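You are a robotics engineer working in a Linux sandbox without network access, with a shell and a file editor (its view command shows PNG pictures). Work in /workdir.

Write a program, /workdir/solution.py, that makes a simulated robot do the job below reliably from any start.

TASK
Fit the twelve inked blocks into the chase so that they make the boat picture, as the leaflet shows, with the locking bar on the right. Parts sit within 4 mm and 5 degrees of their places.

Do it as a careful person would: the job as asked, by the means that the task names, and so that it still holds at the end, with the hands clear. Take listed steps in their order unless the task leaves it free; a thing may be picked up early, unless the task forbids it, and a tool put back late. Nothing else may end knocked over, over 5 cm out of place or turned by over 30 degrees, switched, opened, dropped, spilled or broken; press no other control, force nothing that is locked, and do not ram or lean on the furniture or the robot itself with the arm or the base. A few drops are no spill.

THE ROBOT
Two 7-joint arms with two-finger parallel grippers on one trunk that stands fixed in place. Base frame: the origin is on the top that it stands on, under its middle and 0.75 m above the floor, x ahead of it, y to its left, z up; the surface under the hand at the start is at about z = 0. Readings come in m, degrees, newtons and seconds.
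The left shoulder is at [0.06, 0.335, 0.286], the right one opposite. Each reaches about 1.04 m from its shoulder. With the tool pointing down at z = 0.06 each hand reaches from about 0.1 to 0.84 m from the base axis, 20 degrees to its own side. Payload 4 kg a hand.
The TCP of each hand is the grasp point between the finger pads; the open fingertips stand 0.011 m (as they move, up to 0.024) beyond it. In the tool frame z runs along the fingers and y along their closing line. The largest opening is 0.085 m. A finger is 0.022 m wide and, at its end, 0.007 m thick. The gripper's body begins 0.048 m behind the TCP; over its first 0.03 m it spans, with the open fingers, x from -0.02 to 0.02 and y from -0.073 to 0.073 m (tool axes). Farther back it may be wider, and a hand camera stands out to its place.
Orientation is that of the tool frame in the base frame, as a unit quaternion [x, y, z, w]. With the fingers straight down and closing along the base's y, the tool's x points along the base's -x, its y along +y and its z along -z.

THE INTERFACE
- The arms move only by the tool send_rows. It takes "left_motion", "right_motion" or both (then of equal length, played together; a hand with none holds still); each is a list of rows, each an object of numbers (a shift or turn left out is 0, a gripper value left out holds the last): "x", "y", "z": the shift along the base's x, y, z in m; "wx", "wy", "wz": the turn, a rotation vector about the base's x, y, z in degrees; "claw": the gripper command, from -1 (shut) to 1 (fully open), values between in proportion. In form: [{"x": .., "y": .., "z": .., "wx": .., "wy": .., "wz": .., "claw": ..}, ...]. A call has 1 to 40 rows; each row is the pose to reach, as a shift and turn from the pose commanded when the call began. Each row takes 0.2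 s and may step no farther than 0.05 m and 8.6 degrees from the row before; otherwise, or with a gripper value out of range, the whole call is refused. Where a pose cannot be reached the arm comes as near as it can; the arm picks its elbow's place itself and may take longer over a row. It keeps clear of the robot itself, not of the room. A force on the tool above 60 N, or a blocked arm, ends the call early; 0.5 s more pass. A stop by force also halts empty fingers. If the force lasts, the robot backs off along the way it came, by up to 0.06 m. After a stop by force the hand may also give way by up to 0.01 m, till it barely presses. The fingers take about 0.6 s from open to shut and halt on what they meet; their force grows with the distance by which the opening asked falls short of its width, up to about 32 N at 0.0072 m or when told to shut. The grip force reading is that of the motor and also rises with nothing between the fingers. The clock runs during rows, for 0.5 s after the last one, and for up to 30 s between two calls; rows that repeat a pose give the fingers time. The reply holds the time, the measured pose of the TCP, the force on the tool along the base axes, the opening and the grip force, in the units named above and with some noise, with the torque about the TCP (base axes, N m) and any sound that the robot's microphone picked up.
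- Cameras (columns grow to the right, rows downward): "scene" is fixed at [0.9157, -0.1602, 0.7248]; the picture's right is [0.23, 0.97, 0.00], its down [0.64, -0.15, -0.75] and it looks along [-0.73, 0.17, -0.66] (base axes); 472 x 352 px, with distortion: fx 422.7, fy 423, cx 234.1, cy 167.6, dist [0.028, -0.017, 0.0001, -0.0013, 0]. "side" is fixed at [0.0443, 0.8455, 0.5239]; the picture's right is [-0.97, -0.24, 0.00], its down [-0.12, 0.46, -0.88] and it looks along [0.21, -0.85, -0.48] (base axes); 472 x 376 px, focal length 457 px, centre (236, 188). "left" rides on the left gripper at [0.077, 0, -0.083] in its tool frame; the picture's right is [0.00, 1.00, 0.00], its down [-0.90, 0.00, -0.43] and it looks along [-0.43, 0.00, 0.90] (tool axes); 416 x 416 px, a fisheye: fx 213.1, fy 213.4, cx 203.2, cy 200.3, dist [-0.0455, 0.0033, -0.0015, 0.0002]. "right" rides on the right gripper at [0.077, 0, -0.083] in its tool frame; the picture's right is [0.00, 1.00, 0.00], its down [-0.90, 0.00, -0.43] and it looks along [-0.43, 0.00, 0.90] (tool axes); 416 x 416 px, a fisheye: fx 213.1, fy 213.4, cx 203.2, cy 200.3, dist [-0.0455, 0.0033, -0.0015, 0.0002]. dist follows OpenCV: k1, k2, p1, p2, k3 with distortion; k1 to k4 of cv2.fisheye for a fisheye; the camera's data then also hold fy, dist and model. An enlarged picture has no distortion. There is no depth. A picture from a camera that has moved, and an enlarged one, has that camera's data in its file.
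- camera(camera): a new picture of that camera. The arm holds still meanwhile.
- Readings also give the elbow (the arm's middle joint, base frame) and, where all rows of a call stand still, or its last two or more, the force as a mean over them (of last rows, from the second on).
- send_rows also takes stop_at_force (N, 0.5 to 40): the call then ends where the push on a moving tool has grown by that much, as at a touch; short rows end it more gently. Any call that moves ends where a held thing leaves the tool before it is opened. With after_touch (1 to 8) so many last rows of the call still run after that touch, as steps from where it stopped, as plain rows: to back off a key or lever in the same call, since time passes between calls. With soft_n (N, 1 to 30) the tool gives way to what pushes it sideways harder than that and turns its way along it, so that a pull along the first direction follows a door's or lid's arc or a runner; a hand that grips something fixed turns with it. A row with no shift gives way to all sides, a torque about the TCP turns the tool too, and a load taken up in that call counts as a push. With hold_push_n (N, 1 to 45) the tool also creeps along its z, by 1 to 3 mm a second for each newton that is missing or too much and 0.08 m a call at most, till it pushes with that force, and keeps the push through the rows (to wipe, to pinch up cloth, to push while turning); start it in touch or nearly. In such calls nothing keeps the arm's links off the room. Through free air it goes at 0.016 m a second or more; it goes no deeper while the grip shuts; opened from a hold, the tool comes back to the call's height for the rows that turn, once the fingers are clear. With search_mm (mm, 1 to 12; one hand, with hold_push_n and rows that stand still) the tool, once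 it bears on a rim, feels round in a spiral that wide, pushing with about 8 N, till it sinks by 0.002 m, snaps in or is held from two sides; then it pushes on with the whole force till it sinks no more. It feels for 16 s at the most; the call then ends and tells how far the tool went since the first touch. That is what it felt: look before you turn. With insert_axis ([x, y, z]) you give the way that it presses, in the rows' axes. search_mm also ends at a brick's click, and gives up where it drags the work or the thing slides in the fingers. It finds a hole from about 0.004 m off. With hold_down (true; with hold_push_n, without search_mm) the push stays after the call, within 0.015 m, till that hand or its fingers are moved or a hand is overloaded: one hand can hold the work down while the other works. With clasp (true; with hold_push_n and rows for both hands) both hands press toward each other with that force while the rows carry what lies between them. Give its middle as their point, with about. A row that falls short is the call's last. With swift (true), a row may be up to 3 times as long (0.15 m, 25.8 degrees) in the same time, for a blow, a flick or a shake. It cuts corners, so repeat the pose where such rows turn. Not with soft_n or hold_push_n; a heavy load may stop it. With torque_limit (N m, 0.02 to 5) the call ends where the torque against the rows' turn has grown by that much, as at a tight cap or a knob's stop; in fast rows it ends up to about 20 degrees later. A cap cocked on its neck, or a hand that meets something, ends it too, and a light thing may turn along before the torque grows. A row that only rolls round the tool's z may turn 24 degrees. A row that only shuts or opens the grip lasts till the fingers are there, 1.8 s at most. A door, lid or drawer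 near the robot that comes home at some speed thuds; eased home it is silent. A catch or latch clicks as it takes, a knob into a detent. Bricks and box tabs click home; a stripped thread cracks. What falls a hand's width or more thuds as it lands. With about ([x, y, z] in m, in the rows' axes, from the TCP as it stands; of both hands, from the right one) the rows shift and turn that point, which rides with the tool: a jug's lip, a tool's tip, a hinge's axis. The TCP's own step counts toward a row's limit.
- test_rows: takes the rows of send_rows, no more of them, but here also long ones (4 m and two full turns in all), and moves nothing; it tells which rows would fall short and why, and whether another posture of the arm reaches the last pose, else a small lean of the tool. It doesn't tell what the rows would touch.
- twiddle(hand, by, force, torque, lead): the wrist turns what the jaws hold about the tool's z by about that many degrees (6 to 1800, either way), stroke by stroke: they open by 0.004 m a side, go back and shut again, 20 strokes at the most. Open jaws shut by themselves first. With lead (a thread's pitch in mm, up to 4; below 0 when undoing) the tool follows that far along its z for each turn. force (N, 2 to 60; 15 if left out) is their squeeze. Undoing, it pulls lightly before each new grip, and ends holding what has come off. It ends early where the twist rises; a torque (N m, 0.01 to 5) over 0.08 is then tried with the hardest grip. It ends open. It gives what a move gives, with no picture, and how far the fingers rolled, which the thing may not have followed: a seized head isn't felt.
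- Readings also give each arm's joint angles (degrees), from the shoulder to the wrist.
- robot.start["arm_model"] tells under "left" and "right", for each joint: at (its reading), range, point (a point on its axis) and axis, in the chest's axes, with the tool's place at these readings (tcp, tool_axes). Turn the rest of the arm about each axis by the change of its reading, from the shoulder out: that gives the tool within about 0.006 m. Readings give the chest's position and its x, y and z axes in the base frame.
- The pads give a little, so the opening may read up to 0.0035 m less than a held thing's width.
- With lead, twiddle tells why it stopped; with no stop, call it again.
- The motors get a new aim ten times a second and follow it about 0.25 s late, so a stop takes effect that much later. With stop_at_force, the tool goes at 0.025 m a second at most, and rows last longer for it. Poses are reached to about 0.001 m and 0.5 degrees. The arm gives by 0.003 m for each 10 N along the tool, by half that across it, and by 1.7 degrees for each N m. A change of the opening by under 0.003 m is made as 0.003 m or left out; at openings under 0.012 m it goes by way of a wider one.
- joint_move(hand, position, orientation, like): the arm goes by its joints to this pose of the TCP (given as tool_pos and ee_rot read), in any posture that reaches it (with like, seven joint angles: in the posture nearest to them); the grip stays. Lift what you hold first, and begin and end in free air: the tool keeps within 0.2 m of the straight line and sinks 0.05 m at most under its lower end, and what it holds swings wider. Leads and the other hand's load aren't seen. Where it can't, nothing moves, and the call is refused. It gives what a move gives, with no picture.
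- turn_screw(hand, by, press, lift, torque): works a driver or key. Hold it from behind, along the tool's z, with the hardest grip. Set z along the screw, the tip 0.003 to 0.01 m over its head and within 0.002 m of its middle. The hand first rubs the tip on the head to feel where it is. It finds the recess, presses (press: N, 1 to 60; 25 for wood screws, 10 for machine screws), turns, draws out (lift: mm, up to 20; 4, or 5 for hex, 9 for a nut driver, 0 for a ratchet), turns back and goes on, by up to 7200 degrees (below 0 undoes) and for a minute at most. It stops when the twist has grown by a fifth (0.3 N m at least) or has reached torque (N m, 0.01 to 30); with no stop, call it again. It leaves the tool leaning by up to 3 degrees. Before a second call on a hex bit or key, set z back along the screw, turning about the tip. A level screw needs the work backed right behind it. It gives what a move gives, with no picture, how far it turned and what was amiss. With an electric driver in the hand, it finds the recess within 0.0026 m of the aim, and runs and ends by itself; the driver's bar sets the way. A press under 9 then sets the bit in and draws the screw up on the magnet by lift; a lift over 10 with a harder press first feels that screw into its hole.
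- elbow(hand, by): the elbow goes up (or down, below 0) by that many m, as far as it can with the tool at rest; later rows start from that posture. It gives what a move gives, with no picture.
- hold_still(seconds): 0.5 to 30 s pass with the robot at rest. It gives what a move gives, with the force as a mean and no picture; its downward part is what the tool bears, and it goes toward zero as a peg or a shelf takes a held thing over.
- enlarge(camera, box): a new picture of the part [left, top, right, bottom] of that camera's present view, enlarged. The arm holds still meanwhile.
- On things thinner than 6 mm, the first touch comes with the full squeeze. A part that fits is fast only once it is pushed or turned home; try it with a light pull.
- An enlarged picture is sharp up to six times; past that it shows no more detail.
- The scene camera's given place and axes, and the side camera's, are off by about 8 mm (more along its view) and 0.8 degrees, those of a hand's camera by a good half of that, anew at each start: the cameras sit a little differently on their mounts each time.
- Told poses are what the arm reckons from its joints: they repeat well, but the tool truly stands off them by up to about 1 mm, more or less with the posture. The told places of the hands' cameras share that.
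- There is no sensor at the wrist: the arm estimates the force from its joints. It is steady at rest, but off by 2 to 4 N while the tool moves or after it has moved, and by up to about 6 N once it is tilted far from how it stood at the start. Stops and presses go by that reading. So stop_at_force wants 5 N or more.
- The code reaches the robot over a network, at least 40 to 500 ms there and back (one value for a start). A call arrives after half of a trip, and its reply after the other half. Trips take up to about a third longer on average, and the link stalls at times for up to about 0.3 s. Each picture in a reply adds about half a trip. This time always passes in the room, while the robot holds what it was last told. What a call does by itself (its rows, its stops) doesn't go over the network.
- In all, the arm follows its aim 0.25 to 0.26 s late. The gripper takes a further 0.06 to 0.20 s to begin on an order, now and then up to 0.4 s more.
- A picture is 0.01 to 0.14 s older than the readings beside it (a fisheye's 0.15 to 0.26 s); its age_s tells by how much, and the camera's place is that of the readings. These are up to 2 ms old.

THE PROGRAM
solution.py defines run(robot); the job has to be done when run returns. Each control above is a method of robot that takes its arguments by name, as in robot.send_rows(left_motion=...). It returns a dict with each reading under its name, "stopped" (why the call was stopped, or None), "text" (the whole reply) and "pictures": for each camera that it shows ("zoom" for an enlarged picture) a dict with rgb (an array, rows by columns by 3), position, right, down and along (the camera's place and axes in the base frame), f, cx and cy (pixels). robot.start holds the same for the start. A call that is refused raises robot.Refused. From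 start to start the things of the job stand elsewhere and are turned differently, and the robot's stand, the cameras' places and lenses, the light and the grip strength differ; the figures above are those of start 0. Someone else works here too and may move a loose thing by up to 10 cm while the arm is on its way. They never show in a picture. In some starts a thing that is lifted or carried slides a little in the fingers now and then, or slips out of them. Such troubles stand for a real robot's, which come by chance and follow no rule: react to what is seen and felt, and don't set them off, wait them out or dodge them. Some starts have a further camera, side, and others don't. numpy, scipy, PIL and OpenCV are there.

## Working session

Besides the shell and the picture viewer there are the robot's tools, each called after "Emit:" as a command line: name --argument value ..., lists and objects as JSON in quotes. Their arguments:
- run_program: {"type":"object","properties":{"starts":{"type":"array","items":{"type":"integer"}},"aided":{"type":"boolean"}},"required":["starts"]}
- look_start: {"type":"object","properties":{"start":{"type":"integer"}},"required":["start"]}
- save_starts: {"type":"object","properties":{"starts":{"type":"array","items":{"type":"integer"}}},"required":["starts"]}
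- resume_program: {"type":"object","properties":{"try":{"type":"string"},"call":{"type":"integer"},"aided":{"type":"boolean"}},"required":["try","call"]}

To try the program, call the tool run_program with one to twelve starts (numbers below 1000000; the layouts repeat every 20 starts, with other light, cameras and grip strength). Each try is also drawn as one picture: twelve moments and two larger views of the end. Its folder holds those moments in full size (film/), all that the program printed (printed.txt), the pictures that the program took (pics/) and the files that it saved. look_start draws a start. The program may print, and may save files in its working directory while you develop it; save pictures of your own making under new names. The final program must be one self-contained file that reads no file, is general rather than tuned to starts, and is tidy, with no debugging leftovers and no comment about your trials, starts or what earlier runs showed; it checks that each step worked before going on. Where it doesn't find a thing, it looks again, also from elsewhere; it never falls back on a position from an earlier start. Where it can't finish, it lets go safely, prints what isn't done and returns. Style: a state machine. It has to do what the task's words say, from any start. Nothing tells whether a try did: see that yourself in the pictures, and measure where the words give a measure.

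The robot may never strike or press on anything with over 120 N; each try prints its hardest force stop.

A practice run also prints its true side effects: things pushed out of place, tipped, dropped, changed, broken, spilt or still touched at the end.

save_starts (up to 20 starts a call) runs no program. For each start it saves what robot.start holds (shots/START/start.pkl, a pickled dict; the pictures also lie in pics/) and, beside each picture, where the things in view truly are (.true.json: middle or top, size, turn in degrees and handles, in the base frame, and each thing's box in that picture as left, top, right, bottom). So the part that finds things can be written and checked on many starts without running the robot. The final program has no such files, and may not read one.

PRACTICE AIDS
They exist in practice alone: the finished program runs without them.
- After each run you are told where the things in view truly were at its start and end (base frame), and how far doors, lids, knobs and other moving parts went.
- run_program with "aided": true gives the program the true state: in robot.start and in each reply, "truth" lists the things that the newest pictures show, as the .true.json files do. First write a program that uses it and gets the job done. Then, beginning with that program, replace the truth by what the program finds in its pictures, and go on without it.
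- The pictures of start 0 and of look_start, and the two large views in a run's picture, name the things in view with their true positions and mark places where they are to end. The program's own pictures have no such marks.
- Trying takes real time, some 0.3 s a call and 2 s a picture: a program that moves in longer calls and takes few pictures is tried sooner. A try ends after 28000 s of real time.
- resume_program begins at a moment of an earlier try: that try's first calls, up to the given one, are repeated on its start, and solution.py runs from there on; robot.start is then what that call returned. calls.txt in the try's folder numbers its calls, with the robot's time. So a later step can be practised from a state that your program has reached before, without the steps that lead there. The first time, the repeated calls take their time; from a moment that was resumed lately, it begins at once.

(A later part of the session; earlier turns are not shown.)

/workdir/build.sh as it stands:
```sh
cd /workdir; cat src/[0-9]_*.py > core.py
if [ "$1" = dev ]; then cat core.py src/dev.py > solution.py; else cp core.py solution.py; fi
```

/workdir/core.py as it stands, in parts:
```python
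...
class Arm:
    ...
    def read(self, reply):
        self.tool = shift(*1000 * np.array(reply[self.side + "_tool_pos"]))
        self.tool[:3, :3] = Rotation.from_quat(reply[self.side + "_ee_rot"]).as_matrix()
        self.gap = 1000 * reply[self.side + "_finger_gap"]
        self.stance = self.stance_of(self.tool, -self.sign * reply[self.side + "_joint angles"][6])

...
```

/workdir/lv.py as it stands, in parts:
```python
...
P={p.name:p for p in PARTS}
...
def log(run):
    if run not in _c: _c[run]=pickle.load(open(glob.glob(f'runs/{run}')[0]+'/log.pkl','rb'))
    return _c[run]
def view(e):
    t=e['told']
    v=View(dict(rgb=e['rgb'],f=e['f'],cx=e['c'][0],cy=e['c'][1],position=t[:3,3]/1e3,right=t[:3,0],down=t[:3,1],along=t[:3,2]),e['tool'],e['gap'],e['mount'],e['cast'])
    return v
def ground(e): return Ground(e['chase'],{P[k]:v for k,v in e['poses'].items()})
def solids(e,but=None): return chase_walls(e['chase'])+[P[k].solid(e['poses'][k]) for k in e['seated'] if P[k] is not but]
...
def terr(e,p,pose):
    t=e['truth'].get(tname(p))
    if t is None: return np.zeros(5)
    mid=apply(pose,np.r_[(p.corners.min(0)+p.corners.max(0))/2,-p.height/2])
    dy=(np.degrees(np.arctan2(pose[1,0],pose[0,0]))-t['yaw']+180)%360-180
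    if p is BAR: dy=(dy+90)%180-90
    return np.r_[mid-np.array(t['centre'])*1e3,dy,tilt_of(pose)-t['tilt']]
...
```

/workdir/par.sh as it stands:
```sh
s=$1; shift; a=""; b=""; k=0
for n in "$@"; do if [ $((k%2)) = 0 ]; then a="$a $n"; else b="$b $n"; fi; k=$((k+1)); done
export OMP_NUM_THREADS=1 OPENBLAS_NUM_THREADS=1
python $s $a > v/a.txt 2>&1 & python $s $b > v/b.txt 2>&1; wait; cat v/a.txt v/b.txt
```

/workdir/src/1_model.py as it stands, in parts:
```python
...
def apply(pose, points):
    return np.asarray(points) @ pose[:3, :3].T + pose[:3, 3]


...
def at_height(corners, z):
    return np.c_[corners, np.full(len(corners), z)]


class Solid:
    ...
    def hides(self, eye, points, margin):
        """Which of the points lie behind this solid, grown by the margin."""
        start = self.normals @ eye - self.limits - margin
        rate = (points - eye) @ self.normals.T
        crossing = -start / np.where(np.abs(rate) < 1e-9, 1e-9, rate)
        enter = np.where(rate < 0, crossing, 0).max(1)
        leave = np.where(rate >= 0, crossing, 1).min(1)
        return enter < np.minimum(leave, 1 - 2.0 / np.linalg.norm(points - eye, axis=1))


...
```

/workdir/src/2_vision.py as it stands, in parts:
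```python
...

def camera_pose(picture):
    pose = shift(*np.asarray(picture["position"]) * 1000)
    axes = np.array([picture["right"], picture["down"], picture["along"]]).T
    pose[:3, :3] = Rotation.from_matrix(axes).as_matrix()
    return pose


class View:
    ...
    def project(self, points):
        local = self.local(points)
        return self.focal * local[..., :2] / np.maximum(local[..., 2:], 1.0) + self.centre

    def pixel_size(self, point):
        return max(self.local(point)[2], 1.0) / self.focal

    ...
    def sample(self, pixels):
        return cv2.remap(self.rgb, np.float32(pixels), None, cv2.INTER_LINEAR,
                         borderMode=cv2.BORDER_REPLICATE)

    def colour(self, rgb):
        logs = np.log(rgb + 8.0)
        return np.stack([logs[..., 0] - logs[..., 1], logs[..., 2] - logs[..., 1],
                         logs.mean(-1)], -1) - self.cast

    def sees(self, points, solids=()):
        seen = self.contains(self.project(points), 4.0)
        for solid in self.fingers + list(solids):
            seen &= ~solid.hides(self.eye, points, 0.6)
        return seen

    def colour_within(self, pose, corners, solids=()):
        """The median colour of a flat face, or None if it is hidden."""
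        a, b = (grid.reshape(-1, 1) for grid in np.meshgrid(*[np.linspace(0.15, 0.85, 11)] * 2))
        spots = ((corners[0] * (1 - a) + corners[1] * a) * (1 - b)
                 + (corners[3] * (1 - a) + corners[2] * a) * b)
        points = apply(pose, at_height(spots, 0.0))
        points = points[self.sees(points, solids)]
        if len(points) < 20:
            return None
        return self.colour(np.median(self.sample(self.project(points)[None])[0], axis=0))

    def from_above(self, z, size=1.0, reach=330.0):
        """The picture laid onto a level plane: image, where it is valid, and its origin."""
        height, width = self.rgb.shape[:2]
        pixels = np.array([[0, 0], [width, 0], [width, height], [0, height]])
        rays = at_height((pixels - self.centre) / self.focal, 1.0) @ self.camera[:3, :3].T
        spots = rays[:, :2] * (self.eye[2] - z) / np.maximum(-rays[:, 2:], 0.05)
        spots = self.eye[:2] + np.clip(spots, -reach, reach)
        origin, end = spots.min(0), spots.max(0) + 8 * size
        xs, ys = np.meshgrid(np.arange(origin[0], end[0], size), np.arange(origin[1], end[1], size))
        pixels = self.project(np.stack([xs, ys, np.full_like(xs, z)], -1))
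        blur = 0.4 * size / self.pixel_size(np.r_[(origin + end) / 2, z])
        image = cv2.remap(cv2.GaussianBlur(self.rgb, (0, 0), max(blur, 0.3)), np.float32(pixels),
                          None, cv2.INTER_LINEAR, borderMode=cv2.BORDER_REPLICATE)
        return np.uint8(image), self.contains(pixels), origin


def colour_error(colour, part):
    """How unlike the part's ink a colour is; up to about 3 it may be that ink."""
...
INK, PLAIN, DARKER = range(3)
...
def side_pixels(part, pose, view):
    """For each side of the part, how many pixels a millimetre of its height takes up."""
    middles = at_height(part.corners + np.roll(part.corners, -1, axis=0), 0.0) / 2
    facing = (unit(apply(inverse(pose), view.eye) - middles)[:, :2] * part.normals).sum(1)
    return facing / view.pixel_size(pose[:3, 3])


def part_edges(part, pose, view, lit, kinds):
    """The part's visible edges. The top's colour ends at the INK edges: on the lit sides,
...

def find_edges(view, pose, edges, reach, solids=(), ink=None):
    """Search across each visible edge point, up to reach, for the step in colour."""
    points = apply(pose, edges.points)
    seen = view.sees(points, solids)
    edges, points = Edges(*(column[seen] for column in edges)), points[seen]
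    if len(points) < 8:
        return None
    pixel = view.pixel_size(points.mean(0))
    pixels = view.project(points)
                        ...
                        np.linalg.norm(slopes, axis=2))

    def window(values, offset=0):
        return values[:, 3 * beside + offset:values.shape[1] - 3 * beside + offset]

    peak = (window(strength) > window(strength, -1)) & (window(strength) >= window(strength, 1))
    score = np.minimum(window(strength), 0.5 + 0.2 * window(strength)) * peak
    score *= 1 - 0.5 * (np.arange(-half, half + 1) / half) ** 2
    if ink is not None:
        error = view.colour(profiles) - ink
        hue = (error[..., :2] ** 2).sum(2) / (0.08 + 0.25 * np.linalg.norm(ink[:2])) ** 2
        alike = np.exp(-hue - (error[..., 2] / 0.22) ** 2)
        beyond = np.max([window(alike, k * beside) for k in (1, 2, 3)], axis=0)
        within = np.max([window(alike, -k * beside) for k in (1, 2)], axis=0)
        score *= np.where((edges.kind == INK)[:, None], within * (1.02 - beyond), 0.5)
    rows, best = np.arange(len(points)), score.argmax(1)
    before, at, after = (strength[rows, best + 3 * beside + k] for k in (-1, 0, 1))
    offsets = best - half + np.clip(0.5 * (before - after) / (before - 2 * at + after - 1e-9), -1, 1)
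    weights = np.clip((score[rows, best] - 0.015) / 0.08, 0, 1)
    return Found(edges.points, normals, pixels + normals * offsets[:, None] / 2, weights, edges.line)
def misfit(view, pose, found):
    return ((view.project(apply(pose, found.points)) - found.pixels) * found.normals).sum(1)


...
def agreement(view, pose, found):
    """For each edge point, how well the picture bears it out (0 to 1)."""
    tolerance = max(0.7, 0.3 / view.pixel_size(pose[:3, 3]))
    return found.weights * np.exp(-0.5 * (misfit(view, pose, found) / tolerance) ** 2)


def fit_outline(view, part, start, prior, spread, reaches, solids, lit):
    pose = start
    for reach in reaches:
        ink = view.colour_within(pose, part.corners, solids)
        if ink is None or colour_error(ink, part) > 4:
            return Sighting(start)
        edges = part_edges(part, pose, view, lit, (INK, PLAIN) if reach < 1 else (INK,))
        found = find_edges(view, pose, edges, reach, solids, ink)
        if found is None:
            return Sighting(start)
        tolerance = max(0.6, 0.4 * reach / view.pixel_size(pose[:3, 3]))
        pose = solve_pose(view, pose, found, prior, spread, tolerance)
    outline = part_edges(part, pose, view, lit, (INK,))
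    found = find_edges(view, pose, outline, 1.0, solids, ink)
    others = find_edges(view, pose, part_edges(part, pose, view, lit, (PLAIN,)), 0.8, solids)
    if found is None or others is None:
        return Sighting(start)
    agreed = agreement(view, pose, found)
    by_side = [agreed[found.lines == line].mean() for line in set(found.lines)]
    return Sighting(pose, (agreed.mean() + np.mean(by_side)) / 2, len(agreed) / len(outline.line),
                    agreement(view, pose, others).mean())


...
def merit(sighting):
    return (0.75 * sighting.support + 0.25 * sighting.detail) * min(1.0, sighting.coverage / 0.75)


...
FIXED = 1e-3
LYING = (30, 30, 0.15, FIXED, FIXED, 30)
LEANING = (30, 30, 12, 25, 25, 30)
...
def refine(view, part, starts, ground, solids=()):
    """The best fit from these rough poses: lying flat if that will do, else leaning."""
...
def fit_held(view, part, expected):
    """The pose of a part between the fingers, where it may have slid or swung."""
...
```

View /workdir/v/m.png

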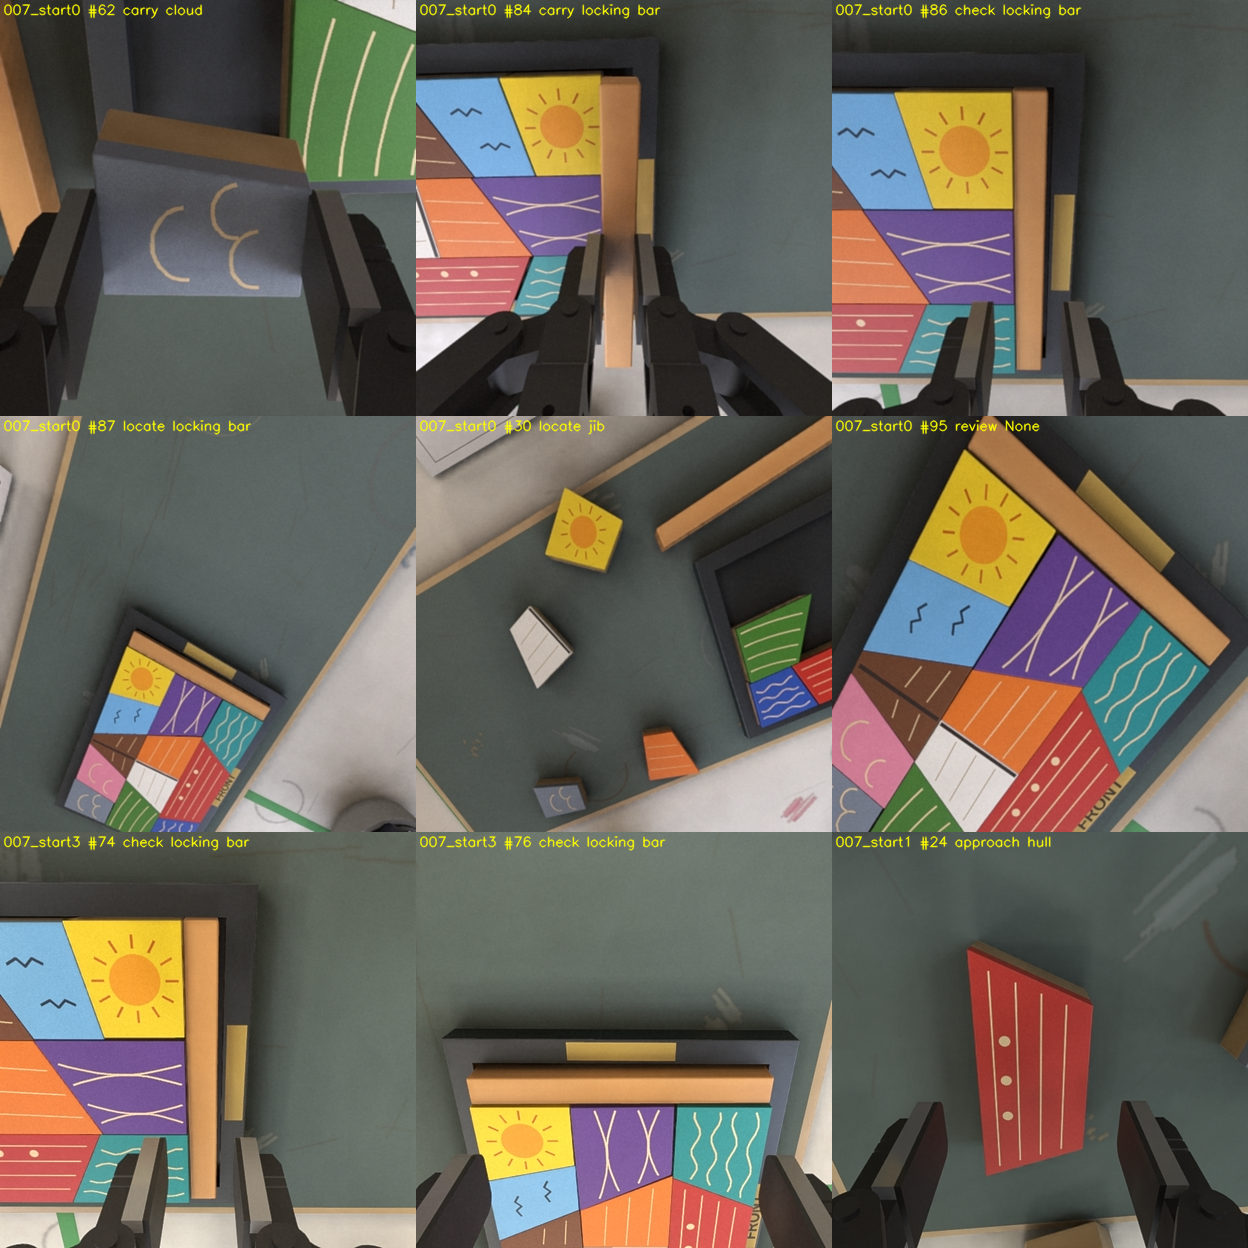

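```bash
cd /workdir && grep -A12 "219 #24" runs/007_start1/printed.txt | cut -c1-220; grep -A8 "320 #33" runs/007_start1/printed.txt | cut -c1-200; ls runs/007_start1 runs/007_start1/film; grep -v "  lag" runs/007_start3/printed.txt | grep -i "test\|stop\|SET_DOWN\|: " | cut -c1-250 | head -30
```

```text
  219 #24 l approach [hull] -> GRASP merit 0.97 tilt 0 err [ 4.1  0.2  0.6 -6.3  0. ]
        lag [ 0.  -0.2  0.3  0.3  0.1 -0.1] gap 57.2
        lag [0.4 0.  0.1 0.3 0.1 0.1] gap 57.6
      STOP stopped in row 2 (left hand): the force on the tool passed its limit at 60 N (the readings are from after the stop); the commanded pose is now the mea
hull: the fingers did not shut on it
  227 #24 l recover [hull] -> LOCATE 
  239 #26 l locate [hull] -> CHOOSE merit 0.89 tilt 0 err [-0.3  1.7  0.5 -5.8  0. ]
  239 #26 l plan [hull] -> APPROACH seating True grasp [318.  348.5  51.5   0.    0.   72.2] tw -112 goal tw -36 roll 0 w 43.5
  245 #27 l approach [hull] -> GRASP merit 0.97 tilt 0 err [ 3.7 -0.7  0.6 -5.9  0. ]
        lag [ 0.5  0.3 -0.8  0.3  0.   0.3] gap 57.2
        lag [ 0.4  0.8 -0.3  0.1  0.1  0.3] gap 57.2
        lag [ 0.4  0.3 -0.3  0.3  0.   0.3] gap 43.6
  253 #27 l grasp [hull] -> CARRY 
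  320 #33 l approach [hull] -> GRASP merit 0.96 tilt 0 err [ 3.8  0.8  0.7 -6.5  0. ]
        lag [ 0.5  0.3 -0.5  0.1  0.1  0.1] gap 57.6
        lag [ 0.2  0.3 -0.1  0.1  0.1  0.1] gap 57.6
hull: the fingers did not shut on it
  330 #33 l recover [hull] -> LOCATE 
  345 #36 l locate [hull] -> CHOOSE merit 0.98 tilt 0 err [ 3.5  9.2  0.2 -6.4  0. ]
Not done: hull, wake, headland, jib, sail, hill, cloud, dawn sky, topsail, gull, sun, locking bar
  352 #36 l finish [hull] -> DONE 
real 434
runs/007_start1:
calls.txt
film
film.png
log.pkl
pics
printed.txt
solution.py

runs/007_start1/film:
00_0s.png
01_20s.png
02_51s.png
03_74s.png
04_91s.png
05_110s.png
06_139s.png
07_167s.png
08_201s.png
09_239s.png
10_297s.png
11_353s.png
      STOP stopped in row 7 (right hand): the force on the tool changed by as much as was asked; the commanded pose now lies on the row's line, as far along as t
      STOP stopped in row 6 (left hand): the force on the tool changed by as much as was asked; the commanded pose now lies on the row's line, as far along as th
      TEST left hand would fall short: row 19 (row 19: joint 4 at its end (1 is at the shoulder); short by 0.011 m and 0.0 degrees; no clear posture reaches the 
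      TEST left hand would fall short: row 20 (row 20: joint 4, 7 at its end (1 is at the shoulder); short by 0.019 m and 0.0 degrees; no clear posture reaches t
      STOP stopped in row 20 (right hand): the held thing left the tool; the commanded pose is now the measured one
sea: the right arm was stopped: stopped in row 20 (right hand): the held thing left the tool; the commanded pose is now the measured one
  291 #42 l grasp [cloud] -> SET_DOWN 
  300 #42 l set_down [cloud] -> CHOOSE 
locking bar: no grip found
locking bar: hangs badly in the fingers
  454 #65 l carry [locking bar] -> SET_DOWN depth 10.0 vs plan [ 0.7  0.8  4.2 -4.   0.1  0.4] err [-0.2 -0.5  4.1  0.2 -1.3] chase [273.6 121.3 -90. ]
      STOP stopped in row 10 (left hand): the force on the tool changed by as much as was asked; the commanded pose now lies on the row's line, as far along as t
  463 #65 l set_down [locking bar] -> CHOOSE 
      STOP stopped in row 7 (left hand): the held thing left the tool; the commanded pose is now the measured one
locking bar: the left arm was stopped: stopped in row 7 (left hand): the held thing left the tool; the commanded pose is now the measured one
locking bar: no grip found
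locking bar: no grip found
  496 #70 l grasp [locking bar] -> SET_DOWN 
  504 #70 l set_down [locking bar] -> CHOOSE 
locking bar: not yet in its place
locking bar: its top was not felt
      STOP stopped in row 16 (left hand): the force on the tool changed by as much as was asked; the commanded pose now lies on the row's line, as far along as t
Not done: locking bar
```

```bash
cd /workdir && grep -v "  lag" runs/007_start3/printed.txt | cut -c1-200 | sed -n '6,18p'; grep -v "  lag" runs/007_start3/printed.txt | grep -A22 "check \[sun" | cut -c1-200; python lv.py 007_start3:13,62,63,64,65,66,67,68,69
```

```text
   60 #9 l calibrate [None] -> SURVEY mount [ 2.9 -2.7  1.4  0.6  0.  -0.1] chase [274.  120.5  26.2   0.    0.  -89.9]
   68 #11 l survey [None] -> CHOOSE sea:0.96 headland:0.95 sail:0.96 hill:0.97 dawn sky:0.93 topsail:0.92 locking bar:0.97 gull:0.91 jib:0.90 cloud:0.99 sun:0.94 hull:0.80 wake:0.97
      TEST left hand would fall short: row 19 (row 19: joint 4 at its end (1 is at the shoulder); short by 0.011 m and 0.0 degrees; no clear posture reaches the 
      TEST left hand would fall short: row 20 (row 20: joint 4, 7 at its end (1 is at the shoulder); short by 0.019 m and 0.0 degrees; no clear posture reaches t
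   73 #11 r plan [sea] -> APPROACH seating True grasp [ 302.2 -255.5   50.9   -0.     0.  -312. ] tw -149 goal tw 18 roll 0 w 43.5
   79 #12 r approach [sea] -> GRASP merit 0.91 tilt 0 err [ 0.  -0.1  0.1  0.1  0. ]
   86 #12 r grasp [sea] -> CARRY 
      STOP stopped in row 20 (right hand): the held thing left the tool; the commanded pose is now the measured one
sea: the right arm was stopped: stopped in row 20 (right hand): the held thing left the tool; the commanded pose is now the measured one
   93 #12 r recover [sea] -> LOCATE 
   96 #13 r locate [sea] -> CHOOSE merit 1.00 tilt 4 err [ 0.5  0.3  5.7 -0.1  4.5]
   96 #13 r plan [sea] -> APPROACH seating True grasp [ 253.    51.4   61.    -0.6   -4.4 -182.1] tw -65 goal tw 18 roll 0 w 43.5
  103 #14 r approach [sea] -> GRASP merit 0.95 tilt 0 err [-0.7 -0.4  0.  -0.2  0. ]
  436 #62 l check [sun] -> CHOOSE merit 0.98 tilt 0 err [-0.3  1.1  0.3 -0.3  0. ] OFF [ 1.2 -0.9  0.1  0.   0.  -0.3]
locking bar: no grip found
  436 #62 l plan [locking bar] -> LOCATE 
  440 #63 l locate [locking bar] -> CHOOSE merit 0.93 tilt 0 err [-1.   1.2  0.3  0.2  0. ]
  440 #63 l plan [locking bar] -> APPROACH seating True grasp [425.   64.2  51.4   0.    0.   98.2] tw -46 goal tw 54 roll 0 w 13.5
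  444 #64 l approach [locking bar] -> GRASP merit 0.97 tilt 0 err [-2.   1.6  0.2  0.2  0. ]
  450 #64 l grasp [locking bar] -> CARRY 
locking bar: hangs badly in the fingers
  454 #65 l carry [locking bar] -> SET_DOWN depth 10.0 vs plan [ 0.7  0.8  4.2 -4.   0.1  0.4] err [-0.2 -0.5  4.1  0.2 -1.3] chase [273.6 121.3 -90. ]
      STOP stopped in row 10 (left hand): the force on the tool changed by as much as was asked; the commanded pose now lies on the row's line, as far along as t
  463 #65 l set_down [locking bar] -> CHOOSE 
  463 #65 l plan [locking bar] -> APPROACH seating True grasp [288.9 -89.1  55.1   0.    0.1 180.1] tw 61 goal tw 54 roll 0 w 13.5
  464 #66 l approach [locking bar] -> GRASP merit 0.93 tilt 0 err [-0.5  0.5  0.4  0.6  0. ]
  470 #66 l grasp [locking bar] -> CARRY 
      STOP stopped in row 7 (left hand): the held thing left the tool; the commanded pose is now the measured one
locking bar: the left arm was stopped: stopped in row 7 (left hand): the held thing left the tool; the commanded pose is now the measured one
  475 #66 l recover [locking bar] -> LOCATE 
  478 #67 l locate [locking bar] -> CHOOSE merit 0.96 tilt 0 err [ 0.1  0.6  0.3 -0.2  0. ]
locking bar: no grip found
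  478 #67 l plan [locking bar] -> LOCATE 
  481 #68 l locate [locking bar] -> CHOOSE merit 0.90 tilt 0 err [ 0.1  0.6  0.3 -0.2  0. ]
locking bar: no grip found
  481 #68 l plan [locking bar] -> LOCATE 
```

View /workdir/v/m.png

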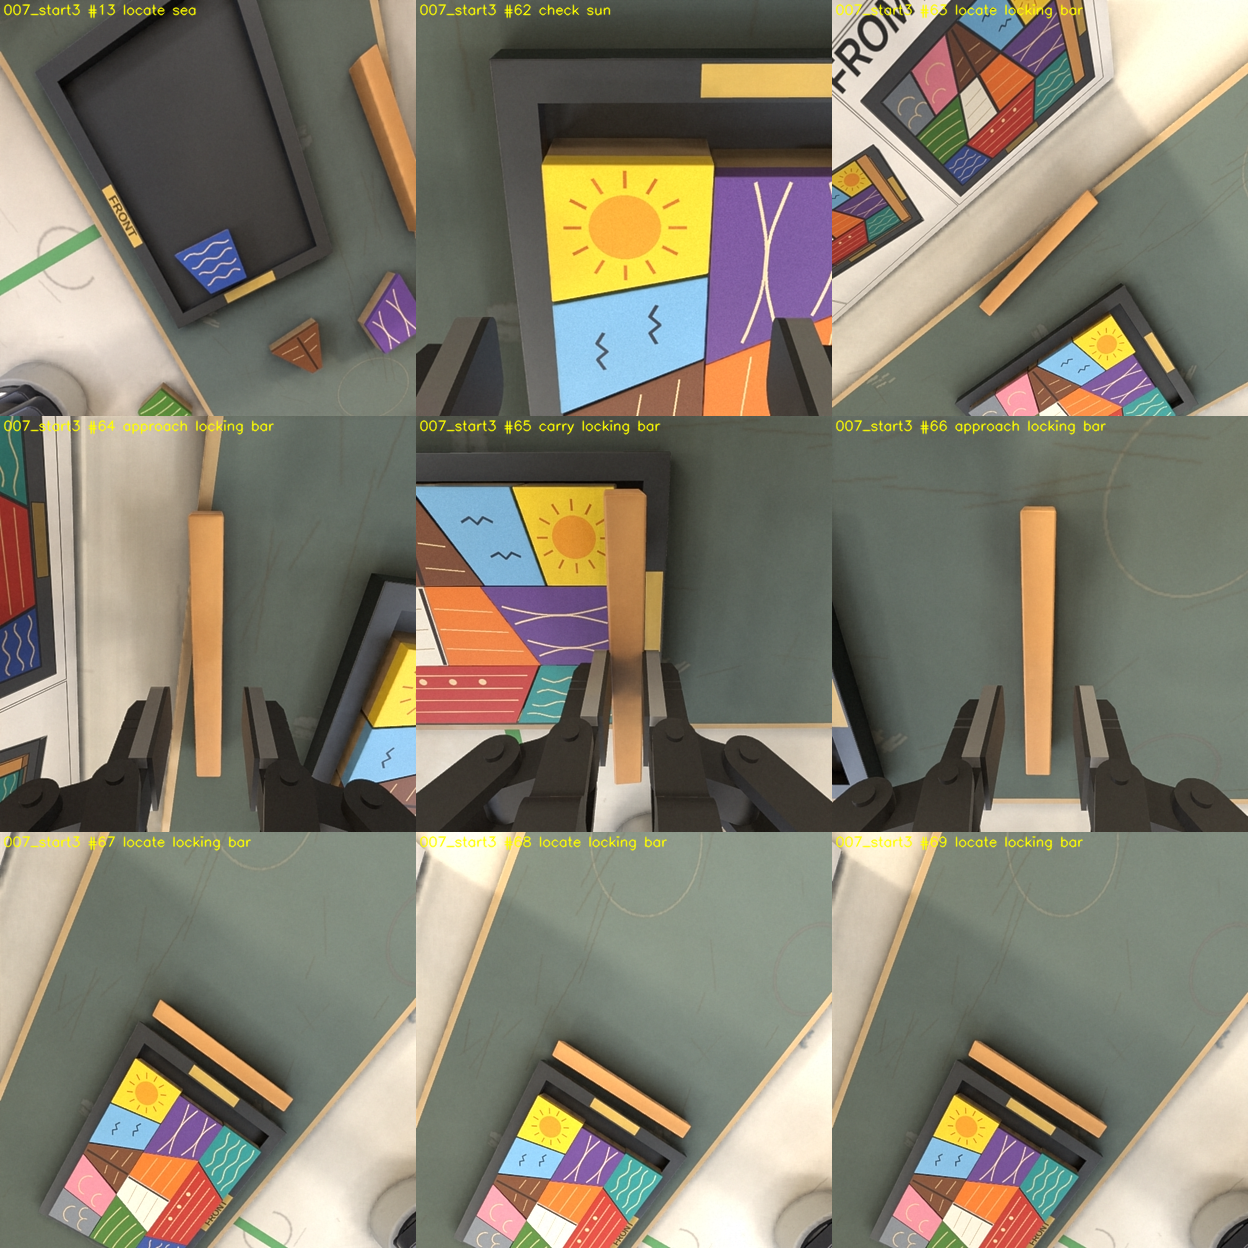

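```bash
cd /workdir && python - <<'E'
s=open('src/2_vision.py').read()
a=s.index('    def colour_within'); b=s.index('    def from_above')
s=s[:a]+'''    def face(self, pose, corners, solids=()):
        """Visible spots all over a flat face and their colours, or None if it is hidden."""
        a, b = (grid.reshape(-1, 1) for grid in np.meshgrid(*[np.linspace(0.08, 0.92, 13)] * 2))
        spots = at_height((corners[0] * (1 - a) + corners[1] * a) * (1 - b)
                          + (corners[3] * (1 - a) + corners[2] * a) * b, 0.0)
        spots = spots[self.sees(apply(pose, spots), solids)]
        if len(spots) < 30:
            return None
        return Face(spots, self.colour(self.sample(self.project(apply(pose, spots))[None])[0]))

'''+s[b:]
s=s.replace('''def camera_pose(picture):''','''Face = namedtuple("Face", "spots colours")


def camera_pose(picture):''')
s=s.replace("def find_edges(view, pose, edges, reach, solids=(), ink=None):","def find_edges(view, pose, edges, reach, solids=(), top=None):")
s=s.replace('''    if ink is not None:
        error = view.colour(profiles) - ink
        hue = (error[..., :2] ** 2).sum(2) / (0.08 + 0.25 * np.linalg.norm(ink[:2])) ** 2
''','''    if top is not None:
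        nearest = np.argsort(np.linalg.norm(edges.points[:, None] - top.spots, axis=2), axis=1)[:, :25]
        error = view.colour(profiles) - np.median(top.colours[nearest], axis=1)[:, None]
        hue = (error[..., :2] ** 2).sum(2) / (
            0.08 + 0.25 * np.linalg.norm(np.median(top.colours, axis=0)[:2])) ** 2
''')
s=s.replace('''        ink = view.colour_within(pose, part.corners, solids)
        if ink is None or colour_error(ink, part) > 4:''','''        top = view.face(pose, part.corners, solids)
        if top is None or colour_error(np.median(top.colours, axis=0), part) > 4:''').replace("reach, solids, ink)","reach, solids, top)").replace("1.0, solids, ink)","1.0, solids, top)")
s=s.replace("LYING = (30, 30, 0.15, FIXED, FIXED, 30)","LYING = (30, 30, FIXED, FIXED, FIXED, 30)")
open('src/2_vision.py','w').write(s)
m=open('src/1_model.py').read()
m=m.replace("1 - 2.0 / np.linalg.norm","1 - 4.0 / np.linalg.norm")
open('src/1_model.py','w').write(m)
E
sh build.sh dev
cat > t8.py <<'E'
from lv import *
import core
def sides(v,p,pose,sol):
    top=v.face(pose,p.corners,sol); out=[]
    sc=side_pixels(p,pose,v)
    for lit in ((),(0,1,2,3)):
        f=find_edges(v,pose,part_edges(p,pose,v,lit,(INK,)),1.0,sol,top); a=agreement(v,pose,f); m=misfit(v,pose,f)*v.pixel_size(pose[:3,3])
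        out.append(' '.join(f'{a[f.lines==l].mean():.2f}/{f.weights[f.lines==l].mean():.2f}/{np.median(m[f.lines==l]):+.1f}' if (f.lines==l).any() and (not lit or sc[l]>0) else '-' for l in range(4)))
    return ' || '.join(out)
for run in sys.argv[1:]:
    M=[]
    for i,e in enumerate(log(run)):
        if e['state'] not in('approach','check','carry') or e['radius']==125: continue
        p=P[e['part']]; v=view(e); sol=solids(e,p)
        if e['state']=='carry': f=fit_held(v,p,e['tool']@e['held']); sol=()
        else: f=refine(v,p,[e['poses'][p.name]],ground(e),sol)
        M.append(merit(f)); er=terr(e,p,f.pose)
        if merit(f)<.86 or abs(er[4])>2 or abs(er[2])>1.6: print(run[4:],i+1,e['state'],p.name,'m%.2f s%.2f c%.2f d%.2f'%(merit(f),*f[1:4]),er[2:],sides(v,p,f.pose,sol) if f.support else '')
    print(run,np.percentile(M,[0,10,50,90]))
E
sh par.sh t8.py 007_start0 007_start3
```

```text
start0 15 check sea m0.76 s0.76 c1.00 d0.76 [ 0.23 -0.37  0.  ] 0.93/1.00/-0.1 0.83/1.00/-0.2 0.55/1.00/-0.3 0.68/1.00/-0.3 || - - - 0.71/1.00/+0.3
start0 17 carry hull m0.86 s0.85 c0.88 d0.88 [ 1.31 -1.7   0.72] 0.69/0.72/+0.1 0.96/1.00/-0.1 0.82/0.91/+0.0 0.74/1.00/+0.2 || - - - 0.98/1.00/-0.0
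start0 19 check hull m0.76 s0.75 c1.00 d0.79 [ 0.01 -1.36  0.  ] 0.76/1.00/-0.1 0.25/1.00/-0.5 0.91/0.94/-0.1 1.00/1.00/-0.0 || - - - -
start0 26 carry headland m0.82 s0.80 c1.00 d0.87 [ 0.66 -0.35  0.3 ] 0.48/0.74/+0.3 0.97/1.00/-0.0 0.76/0.99/+0.0 0.19/0.21/+0.1 || - - - 0.99/1.00/-0.0
start0 28 check headland m0.78 s0.78 c1.00 d0.78 [ 0.23 -0.31  0.  ] 0.77/1.00/-0.2 0.81/1.00/-0.2 0.88/1.00/-0.1 0.64/1.00/-0.3 || - - - 0.77/1.00/+0.2
start0 29 approach jib m0.11 s0.08 c1.00 d0.21 [0.01 0.21 0.  ] 0.00/0.00/+0.3 0.04/0.06/-0.5 0.36/0.51/-0.3 0.00/0.01/+0.0 || - 0.04/0.07/-0.5 - -
start0 50 approach sail m0.79 s0.81 c1.00 d0.76 [ 0.23 -0.22  0.  ] 0.97/1.00/-0.1 0.95/1.00/-0.1 0.16/1.00/-0.6 0.20/0.93/-0.5 || - - - 0.99/1.00/-0.0
start0 51 carry sail m0.83 s0.82 c1.00 d0.89 [ 1.07 -0.65  0.75] 0.50/0.63/+0.4 0.95/1.00/-0.1 0.83/1.00/+0.2 1.00/1.00/+0.0 || - - - 0.98/1.00/-0.0
start0 53 check sail m0.80 s0.82 c0.74 d0.76 [ 0.23 -0.33  0.  ] 0.97/1.00/-0.1 0.99/1.00/-0.0 0.39/1.00/-0.4 0.46/1.00/-0.4 || - - - -
start0 57 check hill m0.87 s0.90 c0.88 d0.80 [2.39 1.29 6.2 ] 0.61/1.00/-0.2 1.00/1.00/+0.0 0.99/1.00/-0.0 0.00/0.00/-0.1 || - - - 0.96/1.00/+0.0
start0 73 check topsail m0.70 s0.80 c0.69 d0.66 [ 0.23 -0.49  0.  ] 0.99/1.00/-0.0 1.00/1.00/-0.0 0.04/1.00/-0.8 0.08/1.00/-0.7 || - - - -
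start0 84 carry locking bar m0.74 s0.75 c0.82 d0.73 [ 0.38 -1.22  0.92] - 0.72/1.00/+0.0 0.80/1.00/+0.2 0.66/0.93/+0.0 || - - 0.98/1.00/-0.0 -
start0 86 check locking bar m0.89 s0.88 c1.00 d0.94 [-0.11 -1.59 16.3 ] 0.39/1.00/-0.2 0.96/1.00/+0.0 0.95/1.00/+0.0 0.95/1.00/+0.0 || - - - -
007_start0 [0.11 0.77 0.89 0.96]
start3 15 carry sea m0.84 s0.85 c1.00 d0.81 [-0.92 -0.71  0.94] 0.67/1.00/-0.0 0.98/1.00/-0.0 0.81/1.00/+0.1 0.61/0.70/-0.1 || - - - 0.94/1.00/+0.1
start3 18 approach hull m0.85 s0.84 c1.00 d0.88 [0.21 0.17 0.  ] 0.73/1.00/-0.2 1.00/1.00/-0.0 0.89/0.97/-0.1 0.74/1.00/-0.2 || - 0.00/0.00/-0.0 - -
start3 19 carry hull m0.90 s0.89 c0.93 d0.93 [ 1.72 -0.16 -0.54] 0.91/1.00/-0.0 1.00/1.00/-0.0 0.75/0.78/-0.0 1.00/1.00/+0.0 || - 0.99/1.00/+0.0 - -
start3 21 check hull m0.84 s0.83 c1.00 d0.88 [0.21 0.15 0.  ] 0.63/1.00/-0.3 0.99/1.00/-0.0 0.90/0.97/-0.1 0.82/1.00/-0.2 || - 0.07/0.07/-0.0 - -
start3 30 approach jib m0.85 s0.83 c1.00 d0.93 [0.21 0.04 0.  ] 0.95/1.00/-0.1 0.77/1.00/-0.2 0.56/1.00/-0.3 0.96/1.00/-0.1 || - 0.77/1.00/-0.2 - -
start3 31 carry jib m0.86 s0.89 c1.00 d0.76 [-0.2   0.37  0.25] 0.81/1.00/+0.0 0.95/1.00/-0.1 0.78/1.00/+0.2 0.98/1.00/-0.0 || - 0.95/1.00/-0.1 - -
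start3 33 check jib m0.85 s0.82 c1.00 d0.94 [0.21 0.56 0.  ] 0.93/1.00/-0.1 0.69/1.00/-0.3 0.69/1.00/-0.3 0.94/1.00/-0.1 || - 0.69/1.00/-0.3 - -
start3 35 carry sail m0.86 s0.88 c1.00 d0.78 [-0.95 -0.55  0.85] 0.75/1.00/+0.0 0.99/1.00/-0.0 0.80/1.00/+0.1 0.49/0.93/+0.4 || - - - 0.96/1.00/+0.0
start3 38 approach hill m0.85 s0.86 c1.00 d0.83 [-0.19 -0.15  0.  ] 0.54/1.00/-0.3 0.90/1.00/-0.2 0.94/1.00/-0.1 0.52/1.00/-0.3 || - - - 1.00/1.00/-0.0
start3 39 carry hill m0.85 s0.86 c1.00 d0.83 [-0.28 -0.3   0.59] 0.73/0.98/+0.1 0.99/1.00/-0.0 0.74/1.00/+0.0 0.30/0.54/+0.3 || - - - 1.00/1.00/+0.0
start3 42 approach cloud m0.84 s0.83 c1.00 d0.86 [0.21 0.16 0.  ] 0.53/1.00/-0.3 0.85/1.00/-0.2 0.96/1.00/-0.1 0.94/1.00/-0.0 || - 0.23/0.29/+0.2 - -
start3 65 carry locking bar m0.82 s0.81 c0.79 d0.85 [ 3.42  0.1  -2.49] - 0.74/1.00/+0.0 0.75/1.00/-0.0 0.91/0.99/-0.0 || - - 0.07/1.00/+0.8 -
start3 72 carry locking bar m0.82 s0.83 c0.88 d0.81 [-1.08  0.26  0.35] - 0.67/1.00/-0.1 0.07/0.08/-0.1 0.89/0.99/-0.0 || - - 0.99/1.00/+0.0 -
start3 74 check locking bar m0.83 s0.85 c1.00 d0.77 [0.21 0.55 0.  ] 1.00/1.00/+0.0 0.88/1.00/+0.1 1.00/1.00/+0.0 0.70/1.00/+0.2 || - - - -
start3 76 check locking bar m0.82 s0.82 c1.00 d0.84 [ 0.21 -0.39  0.  ] 0.76/1.00/-0.2 0.87/1.00/+0.2 0.74/1.00/-0.2 0.81/1.00/+0.2 || - - - -
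007_start3 [0.82 0.84 0.9  0.97]
```

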